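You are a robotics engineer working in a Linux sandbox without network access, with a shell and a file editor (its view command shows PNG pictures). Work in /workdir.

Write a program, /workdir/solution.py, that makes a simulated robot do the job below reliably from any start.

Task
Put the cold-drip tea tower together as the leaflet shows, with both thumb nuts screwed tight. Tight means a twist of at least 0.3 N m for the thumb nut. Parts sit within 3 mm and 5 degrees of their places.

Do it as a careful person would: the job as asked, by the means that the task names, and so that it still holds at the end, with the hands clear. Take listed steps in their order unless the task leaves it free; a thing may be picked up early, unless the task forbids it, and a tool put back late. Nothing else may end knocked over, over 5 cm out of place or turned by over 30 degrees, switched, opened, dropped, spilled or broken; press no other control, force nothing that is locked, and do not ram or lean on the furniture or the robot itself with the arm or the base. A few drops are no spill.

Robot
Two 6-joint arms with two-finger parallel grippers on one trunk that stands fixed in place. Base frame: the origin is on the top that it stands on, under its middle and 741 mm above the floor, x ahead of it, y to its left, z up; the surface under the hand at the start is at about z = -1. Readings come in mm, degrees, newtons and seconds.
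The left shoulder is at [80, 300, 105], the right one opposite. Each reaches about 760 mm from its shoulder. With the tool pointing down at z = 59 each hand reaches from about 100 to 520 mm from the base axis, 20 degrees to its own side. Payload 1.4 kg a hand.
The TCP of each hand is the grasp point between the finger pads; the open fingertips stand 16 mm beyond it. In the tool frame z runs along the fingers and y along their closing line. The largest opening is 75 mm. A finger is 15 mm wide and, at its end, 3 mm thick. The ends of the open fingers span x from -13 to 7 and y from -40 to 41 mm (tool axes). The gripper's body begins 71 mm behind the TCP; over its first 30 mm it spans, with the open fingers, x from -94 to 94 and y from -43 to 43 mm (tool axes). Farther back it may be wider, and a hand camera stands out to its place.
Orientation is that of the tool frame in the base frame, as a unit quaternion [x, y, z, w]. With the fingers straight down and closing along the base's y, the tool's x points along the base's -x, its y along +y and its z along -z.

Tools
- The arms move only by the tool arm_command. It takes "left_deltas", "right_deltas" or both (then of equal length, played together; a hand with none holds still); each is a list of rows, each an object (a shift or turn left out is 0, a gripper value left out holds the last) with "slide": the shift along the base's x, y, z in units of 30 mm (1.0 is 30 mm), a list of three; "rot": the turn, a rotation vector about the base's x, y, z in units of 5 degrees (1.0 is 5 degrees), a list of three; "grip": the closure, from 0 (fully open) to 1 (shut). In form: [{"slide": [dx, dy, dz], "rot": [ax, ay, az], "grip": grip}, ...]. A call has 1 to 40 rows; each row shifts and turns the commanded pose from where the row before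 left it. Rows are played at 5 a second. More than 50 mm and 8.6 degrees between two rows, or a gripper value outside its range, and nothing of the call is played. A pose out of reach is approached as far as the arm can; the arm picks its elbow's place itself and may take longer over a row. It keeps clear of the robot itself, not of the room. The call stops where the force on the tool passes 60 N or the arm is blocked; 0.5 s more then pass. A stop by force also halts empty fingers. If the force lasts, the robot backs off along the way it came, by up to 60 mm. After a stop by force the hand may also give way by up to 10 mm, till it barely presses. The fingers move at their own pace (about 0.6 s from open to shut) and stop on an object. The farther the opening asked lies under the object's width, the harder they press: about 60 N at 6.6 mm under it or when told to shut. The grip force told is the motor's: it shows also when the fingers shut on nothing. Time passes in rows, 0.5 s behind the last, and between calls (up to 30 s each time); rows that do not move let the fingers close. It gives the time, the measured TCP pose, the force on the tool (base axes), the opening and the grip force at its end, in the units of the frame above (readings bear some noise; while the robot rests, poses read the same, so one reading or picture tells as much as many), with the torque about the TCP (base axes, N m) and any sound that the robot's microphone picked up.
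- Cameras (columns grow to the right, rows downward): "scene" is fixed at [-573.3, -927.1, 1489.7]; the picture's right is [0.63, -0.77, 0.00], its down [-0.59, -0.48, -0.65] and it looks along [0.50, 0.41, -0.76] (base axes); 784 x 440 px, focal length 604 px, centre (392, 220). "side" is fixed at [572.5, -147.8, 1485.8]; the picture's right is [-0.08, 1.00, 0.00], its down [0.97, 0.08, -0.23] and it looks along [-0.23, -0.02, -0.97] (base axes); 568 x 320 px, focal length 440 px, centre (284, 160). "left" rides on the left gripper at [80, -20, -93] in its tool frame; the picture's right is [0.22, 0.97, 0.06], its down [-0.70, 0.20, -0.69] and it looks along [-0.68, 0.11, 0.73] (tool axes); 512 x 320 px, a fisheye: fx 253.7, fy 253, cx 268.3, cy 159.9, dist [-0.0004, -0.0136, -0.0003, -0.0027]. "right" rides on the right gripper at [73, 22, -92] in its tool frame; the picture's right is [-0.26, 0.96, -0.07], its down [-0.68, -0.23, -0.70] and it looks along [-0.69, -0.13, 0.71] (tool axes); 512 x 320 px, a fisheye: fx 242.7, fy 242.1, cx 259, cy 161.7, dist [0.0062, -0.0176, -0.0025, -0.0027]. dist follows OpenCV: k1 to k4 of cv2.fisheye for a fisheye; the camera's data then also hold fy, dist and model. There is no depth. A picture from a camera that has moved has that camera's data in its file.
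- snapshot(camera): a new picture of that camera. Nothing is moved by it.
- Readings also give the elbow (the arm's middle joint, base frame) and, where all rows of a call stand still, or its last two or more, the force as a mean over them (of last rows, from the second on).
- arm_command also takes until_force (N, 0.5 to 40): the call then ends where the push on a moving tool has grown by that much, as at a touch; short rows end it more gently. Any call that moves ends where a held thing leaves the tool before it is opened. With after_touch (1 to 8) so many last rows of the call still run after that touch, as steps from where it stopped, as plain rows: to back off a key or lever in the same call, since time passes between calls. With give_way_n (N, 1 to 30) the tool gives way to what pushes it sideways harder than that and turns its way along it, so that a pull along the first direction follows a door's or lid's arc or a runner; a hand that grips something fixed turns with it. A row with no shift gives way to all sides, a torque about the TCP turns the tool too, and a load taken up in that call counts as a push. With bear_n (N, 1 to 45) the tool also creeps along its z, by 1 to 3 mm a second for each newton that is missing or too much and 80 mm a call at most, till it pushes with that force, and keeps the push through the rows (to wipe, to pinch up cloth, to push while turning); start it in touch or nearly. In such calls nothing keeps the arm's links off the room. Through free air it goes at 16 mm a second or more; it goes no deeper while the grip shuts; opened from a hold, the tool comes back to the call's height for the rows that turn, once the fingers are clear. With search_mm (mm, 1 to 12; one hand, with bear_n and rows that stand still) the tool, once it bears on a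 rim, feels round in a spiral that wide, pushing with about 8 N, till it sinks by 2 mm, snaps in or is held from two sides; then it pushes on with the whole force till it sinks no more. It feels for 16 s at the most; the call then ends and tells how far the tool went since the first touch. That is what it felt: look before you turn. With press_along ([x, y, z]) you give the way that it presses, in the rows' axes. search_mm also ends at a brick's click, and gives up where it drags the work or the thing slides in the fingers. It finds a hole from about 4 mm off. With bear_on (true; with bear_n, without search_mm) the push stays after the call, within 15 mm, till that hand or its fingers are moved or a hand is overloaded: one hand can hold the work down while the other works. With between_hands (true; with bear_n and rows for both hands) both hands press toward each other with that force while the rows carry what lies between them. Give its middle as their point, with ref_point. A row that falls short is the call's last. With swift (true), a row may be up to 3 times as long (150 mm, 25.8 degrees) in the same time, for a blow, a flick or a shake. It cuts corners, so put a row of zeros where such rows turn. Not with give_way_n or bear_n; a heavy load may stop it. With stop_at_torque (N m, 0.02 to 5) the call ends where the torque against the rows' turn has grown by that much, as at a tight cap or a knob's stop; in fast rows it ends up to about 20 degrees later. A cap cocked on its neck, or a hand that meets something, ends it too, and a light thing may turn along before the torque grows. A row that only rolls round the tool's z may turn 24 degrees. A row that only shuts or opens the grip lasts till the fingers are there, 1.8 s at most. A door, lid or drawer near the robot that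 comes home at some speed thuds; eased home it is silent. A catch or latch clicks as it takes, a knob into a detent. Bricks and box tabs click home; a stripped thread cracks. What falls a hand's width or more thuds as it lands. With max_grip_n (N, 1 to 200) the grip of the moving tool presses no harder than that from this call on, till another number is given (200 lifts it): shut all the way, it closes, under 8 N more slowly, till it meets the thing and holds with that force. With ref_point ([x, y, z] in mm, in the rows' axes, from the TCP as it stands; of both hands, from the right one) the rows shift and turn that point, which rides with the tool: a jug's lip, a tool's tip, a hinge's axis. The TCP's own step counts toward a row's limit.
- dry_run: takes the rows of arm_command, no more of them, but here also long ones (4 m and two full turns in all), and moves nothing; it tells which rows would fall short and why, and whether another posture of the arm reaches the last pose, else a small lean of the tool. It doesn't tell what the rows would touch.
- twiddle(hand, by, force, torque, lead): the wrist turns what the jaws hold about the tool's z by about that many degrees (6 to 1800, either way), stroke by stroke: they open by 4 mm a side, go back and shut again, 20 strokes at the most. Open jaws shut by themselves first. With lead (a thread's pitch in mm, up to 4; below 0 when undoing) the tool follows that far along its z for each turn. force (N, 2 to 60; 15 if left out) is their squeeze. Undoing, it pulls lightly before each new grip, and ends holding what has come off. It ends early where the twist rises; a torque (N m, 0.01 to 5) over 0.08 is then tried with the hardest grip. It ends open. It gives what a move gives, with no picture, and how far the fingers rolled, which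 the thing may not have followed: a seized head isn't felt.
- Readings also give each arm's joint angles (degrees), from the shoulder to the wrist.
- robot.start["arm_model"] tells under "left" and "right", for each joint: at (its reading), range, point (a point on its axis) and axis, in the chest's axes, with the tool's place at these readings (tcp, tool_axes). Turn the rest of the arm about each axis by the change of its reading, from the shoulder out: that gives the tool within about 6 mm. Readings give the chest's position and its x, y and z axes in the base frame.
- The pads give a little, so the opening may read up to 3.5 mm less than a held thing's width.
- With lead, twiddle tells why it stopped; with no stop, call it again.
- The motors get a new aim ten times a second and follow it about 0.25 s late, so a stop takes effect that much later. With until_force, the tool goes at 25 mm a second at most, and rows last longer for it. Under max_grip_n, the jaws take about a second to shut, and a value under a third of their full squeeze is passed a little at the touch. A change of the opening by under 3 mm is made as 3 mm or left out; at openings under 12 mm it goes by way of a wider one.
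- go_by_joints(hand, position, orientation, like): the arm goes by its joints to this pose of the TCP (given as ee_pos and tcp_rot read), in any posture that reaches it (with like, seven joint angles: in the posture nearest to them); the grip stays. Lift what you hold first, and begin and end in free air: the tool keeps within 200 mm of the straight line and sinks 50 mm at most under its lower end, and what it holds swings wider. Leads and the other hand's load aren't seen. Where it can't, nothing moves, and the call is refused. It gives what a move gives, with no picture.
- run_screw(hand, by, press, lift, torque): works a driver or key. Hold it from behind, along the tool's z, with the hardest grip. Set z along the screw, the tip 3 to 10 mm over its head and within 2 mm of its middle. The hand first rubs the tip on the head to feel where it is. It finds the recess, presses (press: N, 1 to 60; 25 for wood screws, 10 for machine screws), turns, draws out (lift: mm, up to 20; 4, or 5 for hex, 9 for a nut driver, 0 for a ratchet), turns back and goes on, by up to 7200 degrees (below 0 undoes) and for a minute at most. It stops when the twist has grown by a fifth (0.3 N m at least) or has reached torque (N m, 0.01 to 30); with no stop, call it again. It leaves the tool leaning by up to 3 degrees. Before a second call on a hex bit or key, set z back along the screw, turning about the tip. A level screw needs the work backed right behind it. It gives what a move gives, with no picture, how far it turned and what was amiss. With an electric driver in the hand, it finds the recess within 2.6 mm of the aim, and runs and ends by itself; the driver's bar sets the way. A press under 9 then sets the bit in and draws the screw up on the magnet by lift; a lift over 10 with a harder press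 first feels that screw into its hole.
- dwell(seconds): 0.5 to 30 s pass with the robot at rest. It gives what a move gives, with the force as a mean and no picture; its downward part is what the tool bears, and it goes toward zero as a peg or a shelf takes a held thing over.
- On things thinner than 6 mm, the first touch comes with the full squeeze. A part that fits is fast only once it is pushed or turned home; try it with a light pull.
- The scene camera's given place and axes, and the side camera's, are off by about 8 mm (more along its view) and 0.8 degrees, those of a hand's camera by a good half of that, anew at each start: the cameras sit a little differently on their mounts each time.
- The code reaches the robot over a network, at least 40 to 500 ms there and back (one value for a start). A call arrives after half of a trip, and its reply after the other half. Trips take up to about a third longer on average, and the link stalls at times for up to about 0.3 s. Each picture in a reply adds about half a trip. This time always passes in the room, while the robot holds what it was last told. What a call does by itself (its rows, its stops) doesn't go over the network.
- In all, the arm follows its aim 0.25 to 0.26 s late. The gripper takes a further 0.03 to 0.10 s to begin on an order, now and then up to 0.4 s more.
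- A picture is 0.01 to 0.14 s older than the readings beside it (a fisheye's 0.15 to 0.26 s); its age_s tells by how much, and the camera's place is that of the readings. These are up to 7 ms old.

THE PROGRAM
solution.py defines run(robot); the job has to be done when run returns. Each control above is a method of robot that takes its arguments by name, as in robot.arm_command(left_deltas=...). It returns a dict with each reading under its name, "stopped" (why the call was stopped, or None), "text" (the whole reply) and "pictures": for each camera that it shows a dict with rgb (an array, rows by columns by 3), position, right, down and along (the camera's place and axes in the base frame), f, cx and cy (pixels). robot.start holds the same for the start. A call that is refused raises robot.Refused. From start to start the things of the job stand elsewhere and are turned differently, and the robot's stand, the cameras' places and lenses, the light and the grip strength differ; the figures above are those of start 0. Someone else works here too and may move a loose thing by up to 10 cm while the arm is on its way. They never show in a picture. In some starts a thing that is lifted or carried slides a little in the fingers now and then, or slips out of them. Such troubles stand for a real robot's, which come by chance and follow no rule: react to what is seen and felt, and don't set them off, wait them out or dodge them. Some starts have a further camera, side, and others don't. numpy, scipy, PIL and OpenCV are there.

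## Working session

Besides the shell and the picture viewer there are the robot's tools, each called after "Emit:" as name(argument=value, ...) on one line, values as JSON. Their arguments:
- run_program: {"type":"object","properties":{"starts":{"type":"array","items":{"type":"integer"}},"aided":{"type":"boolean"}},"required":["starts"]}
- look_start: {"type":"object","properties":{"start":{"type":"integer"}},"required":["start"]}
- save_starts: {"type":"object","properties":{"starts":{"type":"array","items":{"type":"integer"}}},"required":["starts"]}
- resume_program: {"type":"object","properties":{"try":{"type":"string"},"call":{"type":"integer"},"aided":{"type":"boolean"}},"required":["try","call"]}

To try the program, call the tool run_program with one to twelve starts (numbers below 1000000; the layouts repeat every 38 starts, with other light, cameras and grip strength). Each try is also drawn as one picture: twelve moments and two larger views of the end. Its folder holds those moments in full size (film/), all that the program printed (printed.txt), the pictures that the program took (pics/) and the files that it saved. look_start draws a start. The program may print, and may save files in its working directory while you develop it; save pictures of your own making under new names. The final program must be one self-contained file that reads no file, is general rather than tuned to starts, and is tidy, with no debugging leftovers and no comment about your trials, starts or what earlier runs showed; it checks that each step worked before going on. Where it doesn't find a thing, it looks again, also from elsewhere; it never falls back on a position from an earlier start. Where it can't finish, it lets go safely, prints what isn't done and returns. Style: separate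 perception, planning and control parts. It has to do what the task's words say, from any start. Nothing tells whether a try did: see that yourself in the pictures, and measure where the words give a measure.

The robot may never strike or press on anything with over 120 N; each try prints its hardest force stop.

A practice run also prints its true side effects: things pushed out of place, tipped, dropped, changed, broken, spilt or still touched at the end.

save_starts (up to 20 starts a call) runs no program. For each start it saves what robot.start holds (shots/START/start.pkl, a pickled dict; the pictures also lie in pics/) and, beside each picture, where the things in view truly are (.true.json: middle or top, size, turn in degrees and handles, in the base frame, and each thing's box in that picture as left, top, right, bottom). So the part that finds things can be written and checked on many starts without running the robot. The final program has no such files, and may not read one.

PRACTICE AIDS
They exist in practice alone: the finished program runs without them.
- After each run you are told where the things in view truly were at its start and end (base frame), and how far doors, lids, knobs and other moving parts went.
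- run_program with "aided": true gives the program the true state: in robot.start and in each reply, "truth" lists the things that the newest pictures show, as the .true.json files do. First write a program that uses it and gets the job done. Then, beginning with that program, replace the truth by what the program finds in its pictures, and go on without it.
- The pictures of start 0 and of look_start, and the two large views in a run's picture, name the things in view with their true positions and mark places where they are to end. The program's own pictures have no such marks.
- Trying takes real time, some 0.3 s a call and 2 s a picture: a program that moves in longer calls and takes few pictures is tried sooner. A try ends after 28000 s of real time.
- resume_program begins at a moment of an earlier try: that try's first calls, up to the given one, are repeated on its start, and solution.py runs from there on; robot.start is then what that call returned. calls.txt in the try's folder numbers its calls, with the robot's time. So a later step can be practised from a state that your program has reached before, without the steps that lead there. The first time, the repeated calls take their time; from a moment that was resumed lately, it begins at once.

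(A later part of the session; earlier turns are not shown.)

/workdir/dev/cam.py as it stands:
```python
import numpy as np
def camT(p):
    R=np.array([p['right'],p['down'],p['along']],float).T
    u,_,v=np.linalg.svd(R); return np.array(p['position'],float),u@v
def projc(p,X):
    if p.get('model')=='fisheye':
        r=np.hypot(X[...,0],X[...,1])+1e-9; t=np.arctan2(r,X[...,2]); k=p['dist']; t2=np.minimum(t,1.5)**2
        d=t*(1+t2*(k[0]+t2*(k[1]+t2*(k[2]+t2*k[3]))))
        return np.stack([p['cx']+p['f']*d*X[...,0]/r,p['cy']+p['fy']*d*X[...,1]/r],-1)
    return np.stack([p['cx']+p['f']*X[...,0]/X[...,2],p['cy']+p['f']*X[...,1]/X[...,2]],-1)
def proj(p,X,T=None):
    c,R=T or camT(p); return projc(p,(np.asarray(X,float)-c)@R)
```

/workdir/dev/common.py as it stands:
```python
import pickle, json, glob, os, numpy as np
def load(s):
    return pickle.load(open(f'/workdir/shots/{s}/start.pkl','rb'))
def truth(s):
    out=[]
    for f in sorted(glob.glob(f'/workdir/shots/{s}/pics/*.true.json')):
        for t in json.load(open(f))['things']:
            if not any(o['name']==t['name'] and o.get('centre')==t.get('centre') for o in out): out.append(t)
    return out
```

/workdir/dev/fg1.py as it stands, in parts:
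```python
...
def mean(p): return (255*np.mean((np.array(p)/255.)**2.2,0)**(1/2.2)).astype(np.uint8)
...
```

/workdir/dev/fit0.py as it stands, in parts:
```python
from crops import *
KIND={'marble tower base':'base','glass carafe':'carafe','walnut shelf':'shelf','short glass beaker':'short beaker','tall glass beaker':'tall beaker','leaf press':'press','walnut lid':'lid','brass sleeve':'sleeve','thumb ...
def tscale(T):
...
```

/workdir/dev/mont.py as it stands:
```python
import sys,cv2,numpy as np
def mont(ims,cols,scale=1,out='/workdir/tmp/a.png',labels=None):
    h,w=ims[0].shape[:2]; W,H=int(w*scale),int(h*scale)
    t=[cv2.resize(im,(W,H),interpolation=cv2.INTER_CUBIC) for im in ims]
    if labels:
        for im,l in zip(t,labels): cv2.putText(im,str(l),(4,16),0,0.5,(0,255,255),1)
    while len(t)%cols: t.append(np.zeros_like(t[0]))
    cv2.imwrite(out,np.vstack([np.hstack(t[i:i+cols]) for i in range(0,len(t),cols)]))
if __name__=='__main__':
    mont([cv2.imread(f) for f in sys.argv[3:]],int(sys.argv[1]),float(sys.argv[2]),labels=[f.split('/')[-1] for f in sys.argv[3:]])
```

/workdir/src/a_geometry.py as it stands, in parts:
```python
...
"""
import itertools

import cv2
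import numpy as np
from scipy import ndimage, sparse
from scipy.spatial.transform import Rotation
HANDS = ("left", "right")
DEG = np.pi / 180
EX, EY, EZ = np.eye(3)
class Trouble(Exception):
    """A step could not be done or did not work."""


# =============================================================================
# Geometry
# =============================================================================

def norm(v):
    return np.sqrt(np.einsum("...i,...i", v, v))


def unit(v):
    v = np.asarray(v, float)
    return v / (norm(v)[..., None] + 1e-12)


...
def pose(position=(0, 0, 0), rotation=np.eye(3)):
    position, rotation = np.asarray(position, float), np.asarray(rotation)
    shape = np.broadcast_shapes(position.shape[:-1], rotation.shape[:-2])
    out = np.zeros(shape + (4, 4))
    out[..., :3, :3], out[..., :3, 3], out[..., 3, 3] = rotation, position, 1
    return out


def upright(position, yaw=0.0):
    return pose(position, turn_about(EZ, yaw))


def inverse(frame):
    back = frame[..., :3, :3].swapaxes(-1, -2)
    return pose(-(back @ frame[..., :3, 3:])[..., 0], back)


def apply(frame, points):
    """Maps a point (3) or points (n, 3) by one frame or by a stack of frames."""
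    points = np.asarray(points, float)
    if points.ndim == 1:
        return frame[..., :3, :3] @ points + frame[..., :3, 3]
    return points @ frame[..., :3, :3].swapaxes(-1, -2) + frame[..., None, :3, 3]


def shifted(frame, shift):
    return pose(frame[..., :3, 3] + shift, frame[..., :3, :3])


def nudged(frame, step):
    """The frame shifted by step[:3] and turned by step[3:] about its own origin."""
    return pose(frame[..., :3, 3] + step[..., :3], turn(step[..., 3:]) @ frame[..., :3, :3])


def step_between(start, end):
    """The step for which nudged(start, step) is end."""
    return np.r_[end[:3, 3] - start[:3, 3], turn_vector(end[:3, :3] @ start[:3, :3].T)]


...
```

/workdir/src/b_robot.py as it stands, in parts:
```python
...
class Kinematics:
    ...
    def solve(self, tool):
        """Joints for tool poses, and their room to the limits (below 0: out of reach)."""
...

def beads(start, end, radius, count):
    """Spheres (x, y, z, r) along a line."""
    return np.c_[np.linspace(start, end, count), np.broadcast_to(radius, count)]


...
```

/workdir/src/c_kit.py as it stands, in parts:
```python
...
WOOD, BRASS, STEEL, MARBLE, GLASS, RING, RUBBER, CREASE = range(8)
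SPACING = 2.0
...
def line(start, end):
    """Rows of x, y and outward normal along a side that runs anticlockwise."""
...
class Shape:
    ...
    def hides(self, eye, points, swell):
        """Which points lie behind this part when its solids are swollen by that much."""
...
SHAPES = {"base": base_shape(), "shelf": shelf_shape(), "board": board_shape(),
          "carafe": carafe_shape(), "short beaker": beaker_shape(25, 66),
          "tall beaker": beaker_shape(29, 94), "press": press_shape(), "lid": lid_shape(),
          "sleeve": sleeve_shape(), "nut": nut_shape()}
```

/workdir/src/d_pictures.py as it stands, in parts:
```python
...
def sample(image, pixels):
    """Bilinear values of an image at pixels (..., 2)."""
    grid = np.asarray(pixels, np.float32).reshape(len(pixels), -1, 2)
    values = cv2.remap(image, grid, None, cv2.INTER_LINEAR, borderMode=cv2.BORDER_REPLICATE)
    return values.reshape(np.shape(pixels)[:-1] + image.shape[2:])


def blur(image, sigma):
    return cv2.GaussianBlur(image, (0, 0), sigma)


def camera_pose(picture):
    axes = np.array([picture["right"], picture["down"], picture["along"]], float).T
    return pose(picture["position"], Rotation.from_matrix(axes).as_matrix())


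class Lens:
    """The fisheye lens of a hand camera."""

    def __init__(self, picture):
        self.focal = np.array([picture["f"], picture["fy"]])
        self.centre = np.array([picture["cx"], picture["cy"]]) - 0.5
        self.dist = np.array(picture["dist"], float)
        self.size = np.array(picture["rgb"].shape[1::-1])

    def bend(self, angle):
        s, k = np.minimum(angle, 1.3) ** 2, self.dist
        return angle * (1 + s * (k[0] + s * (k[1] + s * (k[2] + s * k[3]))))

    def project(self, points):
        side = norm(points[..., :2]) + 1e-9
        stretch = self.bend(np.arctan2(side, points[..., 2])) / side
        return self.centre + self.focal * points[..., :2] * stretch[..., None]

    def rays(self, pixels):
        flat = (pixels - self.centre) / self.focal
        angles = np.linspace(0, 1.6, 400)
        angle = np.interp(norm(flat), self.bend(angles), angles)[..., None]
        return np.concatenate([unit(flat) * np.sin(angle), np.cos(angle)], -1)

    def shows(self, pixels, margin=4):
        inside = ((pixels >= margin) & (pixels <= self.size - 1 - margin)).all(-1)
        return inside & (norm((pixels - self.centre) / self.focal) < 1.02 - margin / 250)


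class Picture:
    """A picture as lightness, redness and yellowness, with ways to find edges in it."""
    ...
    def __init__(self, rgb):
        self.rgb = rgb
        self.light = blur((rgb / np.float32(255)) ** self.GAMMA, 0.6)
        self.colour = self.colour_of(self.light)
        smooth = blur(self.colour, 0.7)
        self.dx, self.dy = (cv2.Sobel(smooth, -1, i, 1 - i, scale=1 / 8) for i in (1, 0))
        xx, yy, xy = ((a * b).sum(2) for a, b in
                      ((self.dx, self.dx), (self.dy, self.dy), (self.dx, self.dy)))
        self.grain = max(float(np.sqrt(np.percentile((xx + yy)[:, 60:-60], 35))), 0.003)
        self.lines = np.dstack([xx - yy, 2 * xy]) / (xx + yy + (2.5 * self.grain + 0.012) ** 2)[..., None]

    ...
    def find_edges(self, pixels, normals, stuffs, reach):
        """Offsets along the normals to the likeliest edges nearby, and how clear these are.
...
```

```bash
cd /workdir && python3 - <<'E'
s=open('src/b_robot.py').read()
i=s.index('def beads(')
s=s[:i]+'''class ArmModel(Kinematics):
    """Where tool and camera truly are, given the joints as read and the arm's errors."""

    OFFSET, FLEX, STAND, MOUNT, DRIFT = (slice(i, i + 6) for i in range(0, 30, 6))
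    USUAL = np.r_[np.zeros(6), np.array([0, 0.05, 0.05, 0.36, 0.38, 0]) * DEG,
                  0, 0, 0, 0, -0.95 * DEG, 0, np.zeros(12)]
    SPREAD = np.r_[np.array([0.6, 0.6, 0.7, 2.2, 1.8, 1.8]) * DEG,
                   np.array([0, 0.015, 0.03, 0.06, 0.12, 0]) * DEG,
                   3, 3, 3, np.array([0.15, 0.35, 0.05]) * DEG,
                   6, 3, 6, np.array([0.3, 0.3, 0.2]) * DEG,
                   np.array([0.07, 0.05, 0.05, 0.09, 0.1, 0.1]) * DEG]
    PLAY = np.array([0.12, 0, 0, 0.11, 0.13, 0.03]) * DEG
    MASSES = [(1.47, (0, 0, 130)), (0.98, (122, 0, 54)), (0.47, (54, 0, -60)),
              (0.40, (0, 0, -5)), (0.65, (-35, 0, -95))]

    def __init__(self, hand, start):
        super().__init__(hand)
        self.rest = read_pose(start, hand)
        self.rest_joints = self.solve(self.rest)[0]
        self.rest_load = self.load(self.rest_joints)
        self.bracket = inverse(self.rest) @ camera_pose(start["pictures"][hand])

    def load(self, q):
        """The torques that the arm's own weight puts on its joints, in N m."""
        points, axes, frames = self.axes(q)
        torque = np.zeros(np.shape(q))
        for i, ((mass, centre), frame) in enumerate(zip(self.MASSES, frames)):
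            lever = apply(frame, centre)[..., None, :] - points
            twist = lever[..., 0] * axes[..., 1] - lever[..., 1] * axes[..., 0]
            torque[..., :i + 2] += 0.00981 * mass * twist[..., :i + 2]
        return torque

    def bend(self, load, errors):
        return errors[..., self.OFFSET] + errors[..., self.FLEX] * load + self.PLAY * np.tanh(load / 0.05)

    def stand(self, errors):
        """The arm's own frame, which is set so that the TCP reads about true at rest."""
        tip = self.tool(self.rest_joints + self.bend(self.rest_load, errors))[..., :3, 3]
        return nudged(pose(self.rest[:3, 3]), errors[..., self.STAND]) @ pose(-tip)

    def true_frames(self, q, errors):
        stand = self.stand(errors)
        bent = q + self.bend(self.load(q), errors) + errors[..., self.DRIFT]
        return [stand @ frame for frame in self.frames(bent)]

    def joints_for(self, tool, errors):
        """The joints to be read when the tool truly is at a pose, and their room."""
        bent, room = self.solve(inverse(self.stand(errors)) @ tool)
        q = bent - self.bend(self.load(bent - errors[self.OFFSET]), errors) - errors[self.DRIFT]
        return q, np.minimum(room, self.solve(self.tool(q))[1])

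    def mount(self, errors):
        return nudged(self.bracket, errors[..., self.MOUNT])


def read_pose(reply, hand):
    return pose(reply[hand + "_ee_pos"], Rotation.from_quat(reply[hand + "_tcp_rot"]).as_matrix())


def camera_pose(picture):
    axes = np.array([picture["right"], picture["down"], picture["along"]], float).T
    return pose(picture["position"], Rotation.from_matrix(axes).as_matrix())


def beads(start, end, radius, count):
    """Spheres (x, y, z, r) along a line."""
    return np.c_[np.linspace(start, end, count), np.broadcast_to(radius, count)]


TRUNK_BODY = np.r_[beads((0, 0, 0), (0, 0, 60), 70, 2), beads((0, 0, 120), (0, 0, 760), 38, 17)]
UPPER_ARM_BODY = beads((0, 0, 10), (0, 0, 264), [52, 42, 36, 36, 36, 42, 52], 7)
FOREARM_BODY = beads((20, 0, 50), (245, 0, 60), [48, 36, 33, 33, 33, 33, 36, 44], 8)
WRIST_BODY = np.array([[30, 0, -30, 36], [60, 0, -74, 42.0]])
PALM_BODY = np.r_[beads((-44, 0, -172), (-44, 0, -105), 35, 4),
                  beads((-5, -38, -84), (-5, 38, -84), 15, 5),
                  beads((-44, -32, -86), (-44, 32, -86), 18, 3),
                  beads((-83, -38, -84), (-83, 38, -84), 15, 5)]
FINGER_BODY = np.concatenate([
    beads((6 - r, r, z), (far, r, z), r, 3) for z, r, far in
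    ((15, 1.5, -3), (10, 2, -7), (4, 2.5, -12), (-4, 3.2, -19), (-13, 4.2, -26),
     (-24, 6.5, -34), (-37, 9.5, -43), (-56, 14, -58))])
FINGER_OUTLINE = np.array([[-57.6, 2.7, -43], [-25.2, 0.4, -7], [-5.7, -0.4, 13.6], [3.8, 0.1, 16.4],
                           [6, 2.6, 16.7], [6.3, 7.6, -12.3], [6.1, 25, -53.5], [1.4, 27.1, -61.7]])
PAD = np.array([-2.0, 0.0, 6.0])


def both_fingers(rows, gap):
    """Points or spheres of one finger, repeated for the two fingers at an opening."""
    one, other = rows.copy(), rows.copy()
    one[:, 1], other[:, 1] = rows[:, 1] + gap / 2, -rows[:, 1] - gap / 2
    return np.r_[one, other]


def hand_body(gap, camera):
    """Spheres, in the tool frame, that cover fingers, palm, camera and its stalk."""
    housing = apply(camera, (0, 0, -12))
    return np.r_[both_fingers(FINGER_BODY, gap), PALM_BODY, [[*housing, 24]],
                 beads((-10, 0, -125), housing, 9, 6)]


def moved(frame, spheres):
    centres = apply(frame, spheres[:, :3])
    return np.concatenate([centres, np.broadcast_to(spheres[:, 3:], centres.shape[:-1] + (1,))], -1)


def arm_body(frames):
    links = UPPER_ARM_BODY, FOREARM_BODY, WRIST_BODY
    return np.concatenate([moved(frame, link) for frame, link in zip(frames, links)], -2)
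'''
open('src/b_robot.py','w').write(s)
s=open('src/d_pictures.py').read()
i=s.index('def camera_pose'); j=s.index('class Lens')
open('src/d_pictures.py','w').write(s[:i]+s[j:])
E
cat > src/e_belief.py <<'E'


# =============================================================================
# Perception: one joint estimate of the arms' errors and the parts' poses
# =============================================================================

TABLE = "table"


class Part:
    """A part of the kit.  It rides on its carrier: the table, a hand or the base."""

    def __init__(self, kind, slot):
        self.kind, self.shape, self.slot = kind, SHAPES[kind], slot
        self.carrier, self.local = TABLE, pose()


def on_table(shift, yaw=0.0):
    """The spread of a pose that can only slide and spin."""
    return np.array([shift, shift, 0.05, 0.02 * DEG, 0.02 * DEG, yaw])


class Belief:
    """A Gaussian over the errors of both arms, the kit's scale, the table's height and the parts."""

    ARMS = {"left": slice(0, 30), "right": slice(30, 60)}
    SCALE, LEVEL = 60, 61

    def __init__(self, start):
        self.models = {hand: ArmModel(hand, start) for hand in HANDS}
        self.state = np.r_[ArmModel.USUAL, ArmModel.USUAL, 1.0, -3.0]
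        self.covariance = np.diag(np.r_[ArmModel.SPREAD, ArmModel.SPREAD, 0.05, 7.0] ** 2)
        self.parts = []

    def variant(self, state, covariance=None):
        """This belief with another state; a stack of states gives stacks of poses."""
        other = copy.copy(self)
        other.state = state
        other.covariance = self.covariance if covariance is None else covariance
        return other

    def adopt(self, other):
        self.state, self.covariance = other.state, other.covariance

    @property
    def scale(self):
        return self.state[..., self.SCALE]

    @property
    def level(self):
        return self.state[..., self.LEVEL]

    def errors(self, hand):
        return self.state[..., self.ARMS[hand]]

    def links(self, hand, q):
        return self.models[hand].true_frames(q, self.errors(hand))

    def tool(self, hand, q):
        return self.links(hand, q)[-1]

    def mount(self, hand):
        return self.models[hand].mount(self.errors(hand))

    def joints_for(self, hand, tool):
        return self.models[hand].joints_for(tool, self.errors(hand))

    def local(self, part):
        return nudged(part.local, self.state[..., part.slot])

    def carrier_frame(self, carrier, joints):
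        if carrier == TABLE:
            return pose(np.multiply.outer(self.level, EZ))
        return self.tool(carrier, joints[carrier]) if carrier in HANDS else self.frame(carrier, joints)

    def frame(self, part, joints=None):
        """A part's pose; one that is in a hand needs the arms' joints."""
        return self.carrier_frame(part.carrier, joints) @ self.local(part)

    def of_kind(self, kind):
        return [part for part in self.parts if part.kind == kind]

    def add(self, kind, frame, spread):
        part = Part(kind, slice(len(self.state), len(self.state) + 6))
        self.state, self.covariance = np.pad(self.state, (0, 6)), np.pad(self.covariance, (0, 6))
        self.parts.append(part)
        self.put(part, TABLE, frame, spread)
        return part

    def remove(self, part):
        keep = np.delete(np.arange(len(self.state)), part.slot)
        self.state, self.covariance = self.state[keep], self.covariance[np.ix_(keep, keep)]
        self.parts.remove(part)
        for i, other in enumerate(self.parts):
            other.slot = slice(self.LEVEL + 1 + 6 * i, self.LEVEL + 7 + 6 * i)

    def put(self, part, carrier, frame, spread, joints=None):
        """Starts anew with a part's pose."""
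        part.carrier, part.local = carrier, inverse(self.carrier_frame(carrier, joints)) @ frame
        self.state[part.slot] = self.covariance[part.slot] = self.covariance[:, part.slot] = 0
        self.loosen(part, spread)

    def loosen(self, part, spread):
        """Allows for a part having moved."""
        self.covariance[part.slot, part.slot] += np.diag(np.square(spread))

    def arm_moved(self, hand, travel):
        """The error that the arm's model leaves unexplained changes with its posture."""
        drift = np.arange(len(self.state))[self.ARMS[hand]][ArmModel.DRIFT]
        kept = np.exp(-(travel + 20) / 70)
        self.state[drift] *= kept
        self.covariance[drift] *= kept
        self.covariance[:, drift] *= kept
        self.covariance[drift, drift] += (1 - kept ** 2) * ArmModel.SPREAD[ArmModel.DRIFT] ** 2
E
cat > src/f_tracking.py <<'E'


# =============================================================================
# Perception: fitting the belief to the edges in a picture
# =============================================================================

FINGERS = "fingers"
Edges = collections.namedtuple("Edges", "points tangents outward stuffs")


class Match(collections.namedtuple("Match", "share length")):
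    """Which share of a thing's edges was found, and how many pixels of them were in view."""

    @property
    def seen(self):
        return self.length > 25 and self.share > 0.5

    @property
    def missed(self):
        return self.length > 50 and self.share < 0.35


def polyline(corners):
    """Evenly spaced points on a line of corners, with their tangents."""
    rows = []
    for a, b in zip(corners, corners[1:]):
        count = max(int(norm(b - a) / SPACING), 1)
        rows += [(*(a + (i + 0.5) / count * (b - a)), *unit(b - a)) for i in range(count)]
    return np.split(np.array(rows), 2, axis=1)


class View:
    """A hand camera's picture together with the arms' joints and openings at that moment."""

    def __init__(self, hand, shot, joints, gaps):
        self.hand, self.joints, self.gaps = hand, joints, gaps
        self.lens, self.picture = Lens(shot), Picture(shot["rgb"])
        self.matches = {}

    def match(self, thing):
        return self.matches.get(thing, Match(0, 0))

    def camera(self, belief):
        return belief.tool(self.hand, self.joints[self.hand]) @ belief.mount(self.hand)

    def poses(self, belief, things):
        """The poses of things in the camera's frame, each with its scale."""
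        back, tool = inverse(self.camera(belief)), inverse(belief.mount(self.hand))

        def relative(thing):
            if thing == FINGERS:
                return tool, 1 + 0 * belief.scale
            if thing.carrier == self.hand:
                return tool @ belief.local(thing), belief.scale
            return back @ belief.frame(thing, self.joints), belief.scale

        return {thing: relative(thing) for thing in things}

    def open_pixels(self, belief):
        """The mask of what the hand's own fingers and palm leave uncovered."""
        mask = np.ones(self.picture.rgb.shape[:2], np.uint8)
        gap, back = self.gaps[self.hand], inverse(belief.mount(self.hand))
        finger = polyline(np.r_[FINGER_OUTLINE, [[1, 28, -76], [-75, 3, -62]], FINGER_OUTLINE[:1]])[0]
        side = max(gap / 2 + 28, 46)
        palm = polyline(np.array([[3, -side, -62], [3, side, -62], [3, side, -160], [3, -side, -160],
                                  [3, -side, -62]]))[0]
        for outline in np.split(both_fingers(finger, gap), 2) + [palm]:
            cv2.fillPoly(mask, [np.int32(self.lens.project(apply(back, outline)).round())], 0)
        return cv2.erode(mask, cv2.getStructuringElement(cv2.MORPH_ELLIPSE, (7, 7)))

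    def unblocked(self, belief, points):
        """Which points, given in the camera's frame, are in view and not behind the robot."""
        other = other_hand(self.hand)
        links = belief.links(other, self.joints[other])
        spheres = np.r_[TRUNK_BODY, arm_body(belief.links(self.hand, self.joints[self.hand]))[:13],
                        arm_body(links), moved(links[-1], hand_body(self.gaps[other], belief.mount(other)))]
        spheres = moved(inverse(self.camera(belief)), spheres) + [0, 0, 0, 2]
        pixels = self.lens.project(points)
        free = self.lens.shows(pixels) & (sample(self.open_pixels(belief), pixels) > 0)
        along = unit(points[free]) @ spheres[:, :3].T
        crossed = (norm(spheres[:, :3]) ** 2 - along ** 2 < spheres[:, 3] ** 2) & (along > 0)
        free[free] = ~(crossed & (along < norm(points[free])[:, None] + spheres[:, 3] / 2)).any(1)
        return free

    def finger_edges(self):
        points, tangents = polyline(FINGER_OUTLINE[:-1])
        points, tangents = both_fingers(points, self.gaps[self.hand]), both_fingers(tangents, 0)
        return Edges(points, tangents, 0 * tangents, np.full(len(points), RUBBER))

    def edges(self, belief, things):
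        """The edges of these things that should show in the picture."""
        if things == [FINGERS]:
            return {FINGERS: self.finger_edges()}
        poses = self.poses(belief, belief.parts)
        backs = {part: inverse(frame) / scale for part, (frame, scale) in poses.items()}
        outlines = [Edges(*part.shape.outline(backs[part][:3, 3])) for part in things]
        owner = np.repeat(np.arange(len(things)), [len(edges.points) for edges in outlines])
        points = np.concatenate([apply(poses[part][0], edges.points * belief.scale)
                                 for part, edges in zip(things, outlines)])
        shown = self.unblocked(belief, points)
        for part, back in backs.items():
            own = owner == (things.index(part) if part in things else -1)
            for chosen, swell in ((shown & own, -0.4), (shown & ~own, 0.5)):
                if chosen.any():
                    shown[chosen] = ~part.shape.hides(back[:3, 3], apply(back, points[chosen]), swell)
        return {part: Edges(*(column[shown[owner == i]] for column in edges))
                for i, (part, edges) in enumerate(zip(things, outlines)) if shown[owner == i].sum() > 5}


class Trace:
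    """A thing's edges in a picture, and how they move with its pose and scale."""

    def __init__(self, lens, frame, scale, edges):
        arms = edges.points @ frame[:3, :3].T
        points = frame[:3, 3] + scale * arms
        self.stuffs, self.pixels = edges.stuffs, lens.project(points)
        rate = (lens.project(points[:, None] + 0.01 * np.eye(3)) - self.pixels[:, None]).swapaxes(1, 2) * 100
        self.rates = np.concatenate([rate, np.cross(scale * arms[:, None], rate), rate @ arms[..., None]], 2)
        along = (rate @ (edges.tangents @ frame[:3, :3].T)[..., None])[..., 0]
        self.normals = unit(along)[:, ::-1] * [1, -1]
        out = (rate @ (edges.outward @ frame[:3, :3].T)[..., None])[..., 0]
        self.normals *= np.where((self.normals * out).sum(1) < 0, -1, 1)[:, None]
        self.weights = np.minimum(norm(along), 1.5) * np.where(self.stuffs == GLASS, 0.25, 1)
        x, y = self.normals.T
        self.lines = np.c_[x * x - y * y, 2 * x * y]

    def measure(self, picture, reach):
        self.offsets, clear = picture.find_edges(self.pixels, self.normals, self.stuffs, reach)
        lines = sample(picture.smooth_lines(1), self.pixels + self.offsets[:, None] * self.normals)
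        self.clear = clear * np.clip(2 * (unit(lines) * self.lines).sum(1) - 0.4, 0, 1)
        self.across = (self.normals[..., None] * self.rates).sum(1)
        return self

    def match(self):
        found = self.weights * self.clear * (np.abs(self.offsets) < 1.2)
        return Match(found.sum() / self.weights.sum(), SPACING * self.weights.sum())

    def evidence(self, step, reach):
        """Normal equations for pose and scale, allowing for a common shift and swell of the edges."""
        weights = self.weights * self.clear / (1 + ((self.offsets - self.across @ step) * 3 / reach) ** 2)
        rows = np.c_[self.across, self.offsets, self.normals, self.stuffs != CREASE]
        square = rows.T @ (rows * weights[:, None])
        bias = square[8:, 8:] + np.diag(np.array([0.12, 0.12, 0.2]) ** -2)
        square = square[:8, :8] - square[:8, 8:] @ np.linalg.solve(bias, square[8:, :8])
        return square[:7, :7], square[:7, 7]


def pose_rates(view, belief, things):
    """How each thing's pose in the camera's frame, and its scale, change with the state."""
    tiny = 1e-6
    many = belief.variant(belief.state + tiny * np.eye(len(belief.state) + 1)[:, 1:])
    rates = {}
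    for thing, (frames, scales) in view.poses(many, things).items():
        spin = frames[1:, :3, :3] @ frames[0, :3, :3].T
        rates[thing] = np.c_[frames[1:, :3, 3] - frames[0, :3, 3], spin[:, [2, 0, 1], [1, 2, 0]],
                             scales[1:] - scales[0]].T / tiny
    return rates


def traces_of(view, belief, edges):
    return {thing: Trace(view.lens, *placed, edges[thing])
            for thing, placed in view.poses(belief, edges).items()}


def coarse_search(view, belief, edges, rng):
    """The belief's variant that lays the edges best on the picture's lines, by random search."""
    traces, rates = traces_of(view, belief, edges), pose_rates(view, belief, edges)
    pixels, lines, weights = (np.concatenate([getattr(trace, name) for trace in traces.values()])
                              for name in ("pixels", "lines", "weights"))
    chosen = np.searchsorted(np.cumsum(weights), (np.arange(200) + 0.5) / 200 * weights.sum())
    pixels, lines = pixels[chosen], lines[chosen].astype(np.float32)
    motion = np.concatenate([traces[thing].rates @ rates[thing] for thing in traces])[chosen].reshape(400, -1)
    power, modes = np.linalg.eigh(motion @ belief.covariance @ motion.T)
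    wide = power > 200 * 0.7 ** 2
    if power[-1] < 200 * 1.2 ** 2:
        return belief
    root, modes = np.sqrt(power[wide]), modes[:, wide]
    sweep, best = root / np.sqrt(200), np.zeros((1, len(root)))
    radius, count = 1.2 * sweep[-1], int(np.clip(200 * sweep[-1], 500, 4000))
    while radius > 0.5:
        tries = best[rng.integers(len(best), size=count)]
        tries = np.r_[best, tries + rng.normal(size=tries.shape) * np.minimum(radius / sweep, 1.2)]
        spots = pixels + ((tries * root) @ modes.T).reshape(-1, 200, 2)
        width = int(np.clip(round(radius * 0.7), 1, 4))
        agree = (sample(view.picture.smooth_lines(width), spots) * lines).sum(2)
        merit = (agree * view.lens.shows(spots, 1)).mean(1) * (0.6 + 0.4 * width) - 0.004 * norm(tries) ** 2
        best, radius, count = tries[np.argsort(-merit)[:25]], radius * 0.65, max(count * 2 // 3, 500)
    return belief.variant(belief.state + belief.covariance @ motion.T @ modes @ (best[0] / root))


def refine(view, prior, guess, things):
    """Iterated Kalman update from a nearby guess; gives the new belief and each thing's match."""
    edges = view.edges(guess, things)
    if not edges:
        return prior, {}
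    size = len(prior.state)
    for reach in (4, 2.6, 1.7):
        traces = {thing: trace.measure(view.picture, reach)
                  for thing, trace in traces_of(view, guess, edges).items()}
        rates, state = pose_rates(view, guess, edges), guess.state
        for _ in range(3):
            square, pull = np.zeros((size, size)), np.zeros(size)
            for thing, rate in rates.items():
                own_square, own_pull = traces[thing].evidence(rate @ (state - guess.state), reach)
                square, pull = square + rate.T @ own_square @ rate, pull + rate.T @ own_pull
            covariance = np.linalg.solve(np.eye(size) + prior.covariance @ square, prior.covariance)
            state = prior.state + covariance @ (pull + square @ (guess.state - prior.state))
        guess = prior.variant(state, (covariance + covariance.T) / 2)
    return guess, {thing: trace.measure(view.picture, 2).match()
                   for thing, trace in traces_of(view, guess, edges).items()}


class Tracker:
    """Keeps the belief in step with the pictures."""

    def __init__(self, belief):
        self.belief, self.rng = belief, np.random.default_rng(0)

    def fit(self, view, things):
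        """Fits things together, and learns from those that are seen."""
        edges = view.edges(self.belief, things) if things else {}
        if not edges:
            return
        guess = coarse_search(view, self.belief, edges, self.rng)
        guess, matches = refine(view, self.belief, guess, things)
        view.matches.update(matches)
        seen = [thing for thing, match in matches.items() if match.seen]
        if seen and len(seen) < len(matches):
            guess, matches = refine(view, self.belief, guess, seen)
            view.matches.update(matches)
        if seen:
            self.belief.adopt(guess)

    def update(self, view, unsure=()):
        """Fits the settled parts first, then each held or unsure part on its own."""
        single = [part for part in self.belief.parts if part.carrier in HANDS or part in unsure]
        self.fit(view, [part for part in self.belief.parts if part not in single])
        for part in single:
            self.fit(view, [part])
E
python3 - <<'E'
s=open('/workdir/src/a_geometry.py').read()
s=s.replace("import itertools\n","import collections\nimport copy\nimport itertools\nimport time\n").replace("ndimage, sparse","ndimage")
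s=s.replace('''did not work."""
''','''did not work."""


def other_hand(hand):
    return HANDS[1 - HANDS.index(hand)]
''')
open('/workdir/src/a_geometry.py','w').write(s)
s=open('/workdir/src/d_pictures.py').read()
s=s.replace('''        self.dx, self.dy = (cv2.Sobel(smooth, -1, i, 1 - i, scale=1 / 8) for i in (1, 0))
        xx, yy, xy = ((a * b).sum(2) for a, b in
                      ((self.dx, self.dx), (self.dy, self.dy), (self.dx, self.dy)))
''','''        dx, dy = (cv2.Sobel(smooth, -1, i, 1 - i, scale=1 / 8) for i in (1, 0))
        xx, yy, xy = (dx * dx).sum(2), (dy * dy).sum(2), (dx * dy).sum(2)
''').replace('''[..., None]

    def colour_of''','''[..., None]
        self.smoothed = {}

    def smooth_lines(self, width):
        """The field of edge directions (as doubled angles), blurred over some pixels."""
        if width not in self.smoothed:
            self.smoothed[width] = blur(self.lines, width)
        return self.smoothed[width]

    def colour_of''').replace('''    grid = np.asarray(pixels, np.float32).reshape(len(pixels), -1, 2)
    values = cv2.remap(image, grid, None, cv2.INTER_LINEAR, borderMode=cv2.BORDER_REPLICATE)
    return values.reshape(np.shape(pixels)[:-1] + image.shape[2:])
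''','''    flat = np.asarray(pixels, np.float32).reshape(-1, 2)
    grid = np.r_[flat, np.zeros((256 - len(flat) % 256, 2), np.float32)].reshape(-1, 256, 2)
    values = cv2.remap(image, grid, None, cv2.INTER_LINEAR, borderMode=cv2.BORDER_REPLICATE)
    return values.reshape(grid.size // 2, -1)[:len(flat)].reshape(np.shape(pixels)[:-1] + image.shape[2:])
''')
open('/workdir/src/d_pictures.py','w').write(s)
E
cd dev && cat > aid.py <<'E'
KIND={'marble tower base':'base','glass carafe':'carafe','walnut shelf':'shelf','short glass beaker':'short beaker','tall glass beaker':'tall beaker','leaf press':'press','walnut lid':'lid','brass sleeve':'sleeve','thumb nut':'nut','peg board':'board'}
def tscale(T):
    a=b=0
    for t in T:
        if t['name']=='marble tower base': a+=sum(t['size']);b+=568
        if t['name']=='walnut shelf': a+=sum(t['size']);b+=270
    return a/b
def tlevel(T,s): return np.mean([t['centre'][2]-SHAPES[KIND[t['name']]].height*s/2 for t in T if t['name'] in KIND and 'sleeve' not in t['name']])
def tobjs(T,s):
    z=tlevel(T,s)
    return [(KIND[t['name']],upright((*t['centre'][:2],z+10*s*('sleeve' in t['name'])),(t['yaw']+90*('peg' in t['name']))*DEG)) for t in T if t['name'] in KIND]
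def overlay(view,belief,sc=2,label=''):
    im=cv2.resize(np.clip(255*(view.picture.rgb[...,::-1]/255.)**.7,0,255).astype(np.uint8),None,fx=sc,fy=sc,interpolation=cv2.INTER_CUBIC)
    E={**(view.edges(belief,belief.parts) if belief.parts else {}),**view.edges(belief,[FINGERS])}
    for th,t in traces_of(view,belief,E).items():
        m=view.match(th); u=np.round((t.pixels[view.lens.shows(t.pixels)]+.5)*sc-.5).astype(int); col=(255,0,255) if m.seen else (0,0,255) if th!=FINGERS else (255,255,0); im[u[:,1],u[:,0]]=col
        if m.length and len(u): cv2.putText(im,'%d'%(100*m.share),(int(u[:,0].max())+2,int(u[:,1].mean())),0,.4,(0,255,255))
    cv2.putText(im,label,(4,im.shape[0]-8),0,.6,(0,255,255))
    return im
E
cat > lib.py <<'E'
import os; os.environ['OPENBLAS_NUM_THREADS']='1'
import glob as _g
for _f in sorted(_g.glob('/workdir/src/*.py'))+['/workdir/dev/aid.py']: exec(compile(open(_f).read(),_f,'exec'))
import pickle,json,glob,os,sys,time
from common import load,truth
from cam import camT,proj,projc
from mont import mont
np.set_printoptions(precision=2,suppress=True,linewidth=200)
rpose=read_pose
E
cat > t1.py <<'E'
from lib import *
BA=pickle.load(open('../tmp/ba.pkl','rb'))
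for run in sys.argv[1:]:
    L=pickle.load(open(f'../runs/{run}/log.pkl','rb')); s0=L[0][2]; b=Belief(s0); s=tscale(s0['truth']); tr=Tracker(b); ref={v['i']:v['C'] for v in BA[run]}
    for k,F in tobjs(s0['truth'],s): b.add(k,shifted(F,(0,0,b.level-tlevel(s0['truth'],s))),on_table(3,2*DEG))
    last=s0; n={h:0 for h in HANDS}; ims=[]
    for i,(name,kw,o) in enumerate(L):
        if 'left_ee_pos' in o: last=o
        for h in HANDS:
          if h in o.get('pictures',{}):
            J={a:b.models[a].solve(read_pose(last,a))[0] for a in HANDS}; J[h]=b.models[h].solve(camera_pose(o['pictures'][h])@inverse(b.models[h].bracket))[0]
            t=time.time(); v=View(h,o['pictures'][h],J,{a:last[a+'_finger_gap'] for a in HANDS}); b.arm_moved(h,300)
            if n[h]<3: tr.fit(v,[FINGERS])
            n[h]+=1; C0=v.camera(b)
            if i: tr.update(v)
            d=step_between(v.camera(b),ref[i]) if i in ref else np.zeros(6); d0=step_between(C0,v.camera(b))
            if n[h]<6 or n[h]%5==0: print(i,h[0],'%.2fs s%.3f/%.3f z%.1f/%.1f'%(time.time()-t,b.scale,s,b.level,tlevel(s0['truth'],s)),'upd %.1f %.2f'%(norm(d0[:3]),norm(d0[3:])/DEG),'err',d[:3].round(1),'%.2f'%(norm(d[3:])/DEG),' '.join('%s%d'%(getattr(k,'kind','F')[:3],100*m.share) for k,m in v.matches.items()))
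E
python3 t1.py 007_start21 007_start5
```

```text
0 l 0.17s s1.000/1.028 z-3.0/-4.3 upd 0.0 0.00 err [0. 0. 0.] 0.00 F92
0 r 0.15s s1.000/1.028 z-3.0/-4.3 upd 0.0 0.00 err [0. 0. 0.] 0.00 F92
4 l 0.36s s1.030/1.028 z-5.3/-4.3 upd 0.8 0.45 err [0.1 0.4 0.5] 0.07 F92 bas83 car41 she99 she99 sho25 tal52 pre59 lid59 nut78 nut85
6 l 0.27s s1.029/1.028 z-5.2/-4.3 upd 0.3 0.21 err [0. 0. 0.] 0.00 F91 bas84 car39 she99 she99 sho25 tal48 pre59 lid60 nut78 nut86
8 l 0.25s s1.030/1.028 z-5.6/-4.3 upd 0.3 0.35 err [-0.5 -0.3  0.7] 0.13 bas85 she97 she99 tal34 pre57 lid56 nut72 nut95
10 l 0.22s s1.026/1.028 z-4.5/-4.3 upd 1.1 0.21 err [-1.   0.6  0.6] 0.06 bas90 car67 she99 she99 pre72 lid63 nut74
20 l 0.21s s1.029/1.028 z-4.0/-4.3 upd 0.8 0.14 err [-0.1  0.5 -0.5] 0.05 bas99 she96 she88 tal47 sle77 sle93 nut43 nut61 boa95
30 l 0.10s s1.029/1.028 z-3.3/-4.3 upd 0.5 0.21 err [-0.5  0.1 -0.7] 0.08 she99 sle81 sle86 nut78 boa95
40 l 0.11s s1.029/1.028 z-4.6/-4.3 upd 0.2 0.06 err [0.9 1.4 0.4] 0.36 bas87 she91 she98 tal65 nut76
50 l 0.16s s1.030/1.028 z-4.4/-4.3 upd 0.2 0.07 err [-0.2  0.2  0.4] 0.07 bas83 she93 tal53 pre48 nut42 nut64
60 l 0.12s s1.029/1.028 z-4.4/-4.3 upd 0.8 0.13 err [ 2.  -1.   0.9] 0.70 she48 nut82 nut75
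69 r 0.30s s1.029/1.028 z-4.9/-4.3 upd 2.4 2.09 err [-0.8 -0.9  1. ] 0.06 F89 bas69 car82 sho83 tal26 pre71 lid81 nut57 nut77
71 r 0.30s s1.029/1.028 z-5.7/-4.3 upd 1.9 0.40 err [-0.   0.1  2. ] 0.05 F91 bas90 car72 she86 tal53 pre67 lid67 nut69 nut75
73 r 0.15s s1.029/1.028 z-5.4/-4.3 upd 1.3 0.17 err [-0.2  0.3  1.4] 0.07 bas80 car82 she93 she74 tal74 pre69 lid65 nut60 nut75
75 r 0.26s s1.029/1.028 z-4.9/-4.3 upd 0.5 0.15 err [ 0.1 -2.  -2.7] 0.55 bas79 car29 she91 she77 tal82 pre33 sle94 sle90 nut70 nut77 boa83
85 r 0.15s s1.030/1.028 z-4.5/-4.3 upd 0.9 0.40 err [-0.2  0.7  0.4] 0.08 bas90 car89 she81 sho80 tal59 pre81 lid86 nut64 nut71
95 r 0.11s s1.030/1.028 z-4.5/-4.3 upd 1.6 0.25 err [-0.5  0.6  0.4] 0.13 bas90 she90 tal70 pre84 nut59 nut80
106 r 0.24s s1.030/1.028 z-4.5/-4.3 upd 0.2 0.07 err [0.2 0.1 0.3] 0.02 bas80 car46 she83 she52 tal36 pre85 sle48 sle58 nut42 nut47 boa92
117 r 0.09s s1.030/1.028 z-4.5/-4.3 upd 0.4 0.13 err [-0.6 -0.4 -0.4] 0.50 bas67 car75 sho84
0 l 0.16s s1.000/0.963 z-3.0/-5.5 upd 0.0 0.00 err [0. 0. 0.] 0.00 F93
0 r 0.15s s1.000/0.963 z-3.0/-5.5 upd 0.0 0.00 err [0. 0. 0.] 0.00 F77
4 l 0.21s s0.968/0.963 z-5.6/-5.5 upd 5.1 2.39 err [-3.7  3.  -0.8] 1.78 F78 sle81 sle89 boa74
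6 l 0.18s s0.967/0.963 z-4.8/-5.5 upd 5.4 1.73 err [-0.  -0.5 -0.7] 0.23 F88 she99 she91 sle79 nut56 boa93
8 l 0.30s s0.963/0.963 z-4.7/-5.5 upd 1.1 0.24 err [-0.2 -0.6 -0.4] 0.09 bas89 car36 she92 she78 sho64 tal65 pre61 lid54 nut57
10 l 0.17s s0.965/0.963 z-5.2/-5.5 upd 1.2 0.20 err [ 0.1 -1.4  0.4] 0.23 bas86 car53 she98 she89 sho54 tal62 pre70 lid66 nut55
20 l 0.09s s0.966/0.963 z-5.9/-5.5 upd 0.9 0.20 err [ 0.2 -0.8 -0.1] 0.16 she94 she67 nut92
30 l 0.21s s0.966/0.963 z-5.7/-5.5 upd 0.3 0.12 err [-0.2  0.2 -0.3] 0.08 bas85 car50 she88 she83 tal50 nut62
40 l 0.16s s0.966/0.963 z-5.7/-5.5 upd 0.6 0.15 err [-0.3 -0.5  0.5] 0.13 bas71 car40 sho40 tal38 pre56 lid37
50 l 0.23s s0.965/0.963 z-5.7/-5.5 upd 0.5 0.13 err [ 0.1  0.1 -0. ] 0.04 bas90 car60 she92 she78 sho79 tal83 nut46 nut58
60 l 0.28s s0.965/0.963 z-5.5/-5.5 upd 0.5 0.14 err [0. 0. 0.] 0.00 bas77 car21 she81 she77 sho23 tal41 pre25 lid53 sle88 sle94 nut69 nut56 boa88
67 r 0.21s s0.965/0.963 z-6.7/-5.5 upd 11.1 2.69 err [0.8 2.1 1.1] 0.31 F86 bas85 car85 sho78 pre80
69 r 0.15s s0.965/0.963 z-6.7/-5.5 upd 0.8 0.35 err [-0.7  2.  -1.1] 0.80 F79 sho98 pre87 lid73
71 r 0.26s s0.965/0.963 z-5.7/-5.5 upd 2.6 0.75 err [0.5 0.4 0. ] 0.08 bas85 car82 she80 she68 sho65 tal81 nut62
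73 r 0.23s s0.965/0.963 z-5.4/-5.5 upd 0.6 0.23 err [0. 0. 0.] 0.00 bas84 car85 she77 she71 sho70 tal82 nut66
83 r 0.22s s0.965/0.963 z-5.4/-5.5 upd 0.3 0.07 err [0. 0. 0.] 0.00 bas91 car67 she75 sho64 tal77 lid94 nut53
93 r 0.10s s0.965/0.963 z-5.4/-5.5 upd 0.6 0.16 err [ 0.1  0.2 -0.6] 0.10 bas86 pre95 lid66
104 r 0.26s s0.965/0.963 z-5.5/-5.5 upd 0.7 0.22 err [-0.1  0.3  0.3] 0.04 bas81 car80 she60 she71 tal66 sle65 sle44 nut54 nut58 boa67
115 r 0.13s s0.965/0.963 z-5.6/-5.5 upd 0.5 0.09 err [0. 0. 0.] 0.00 bas89 she82 she84 tal79 nut73
```

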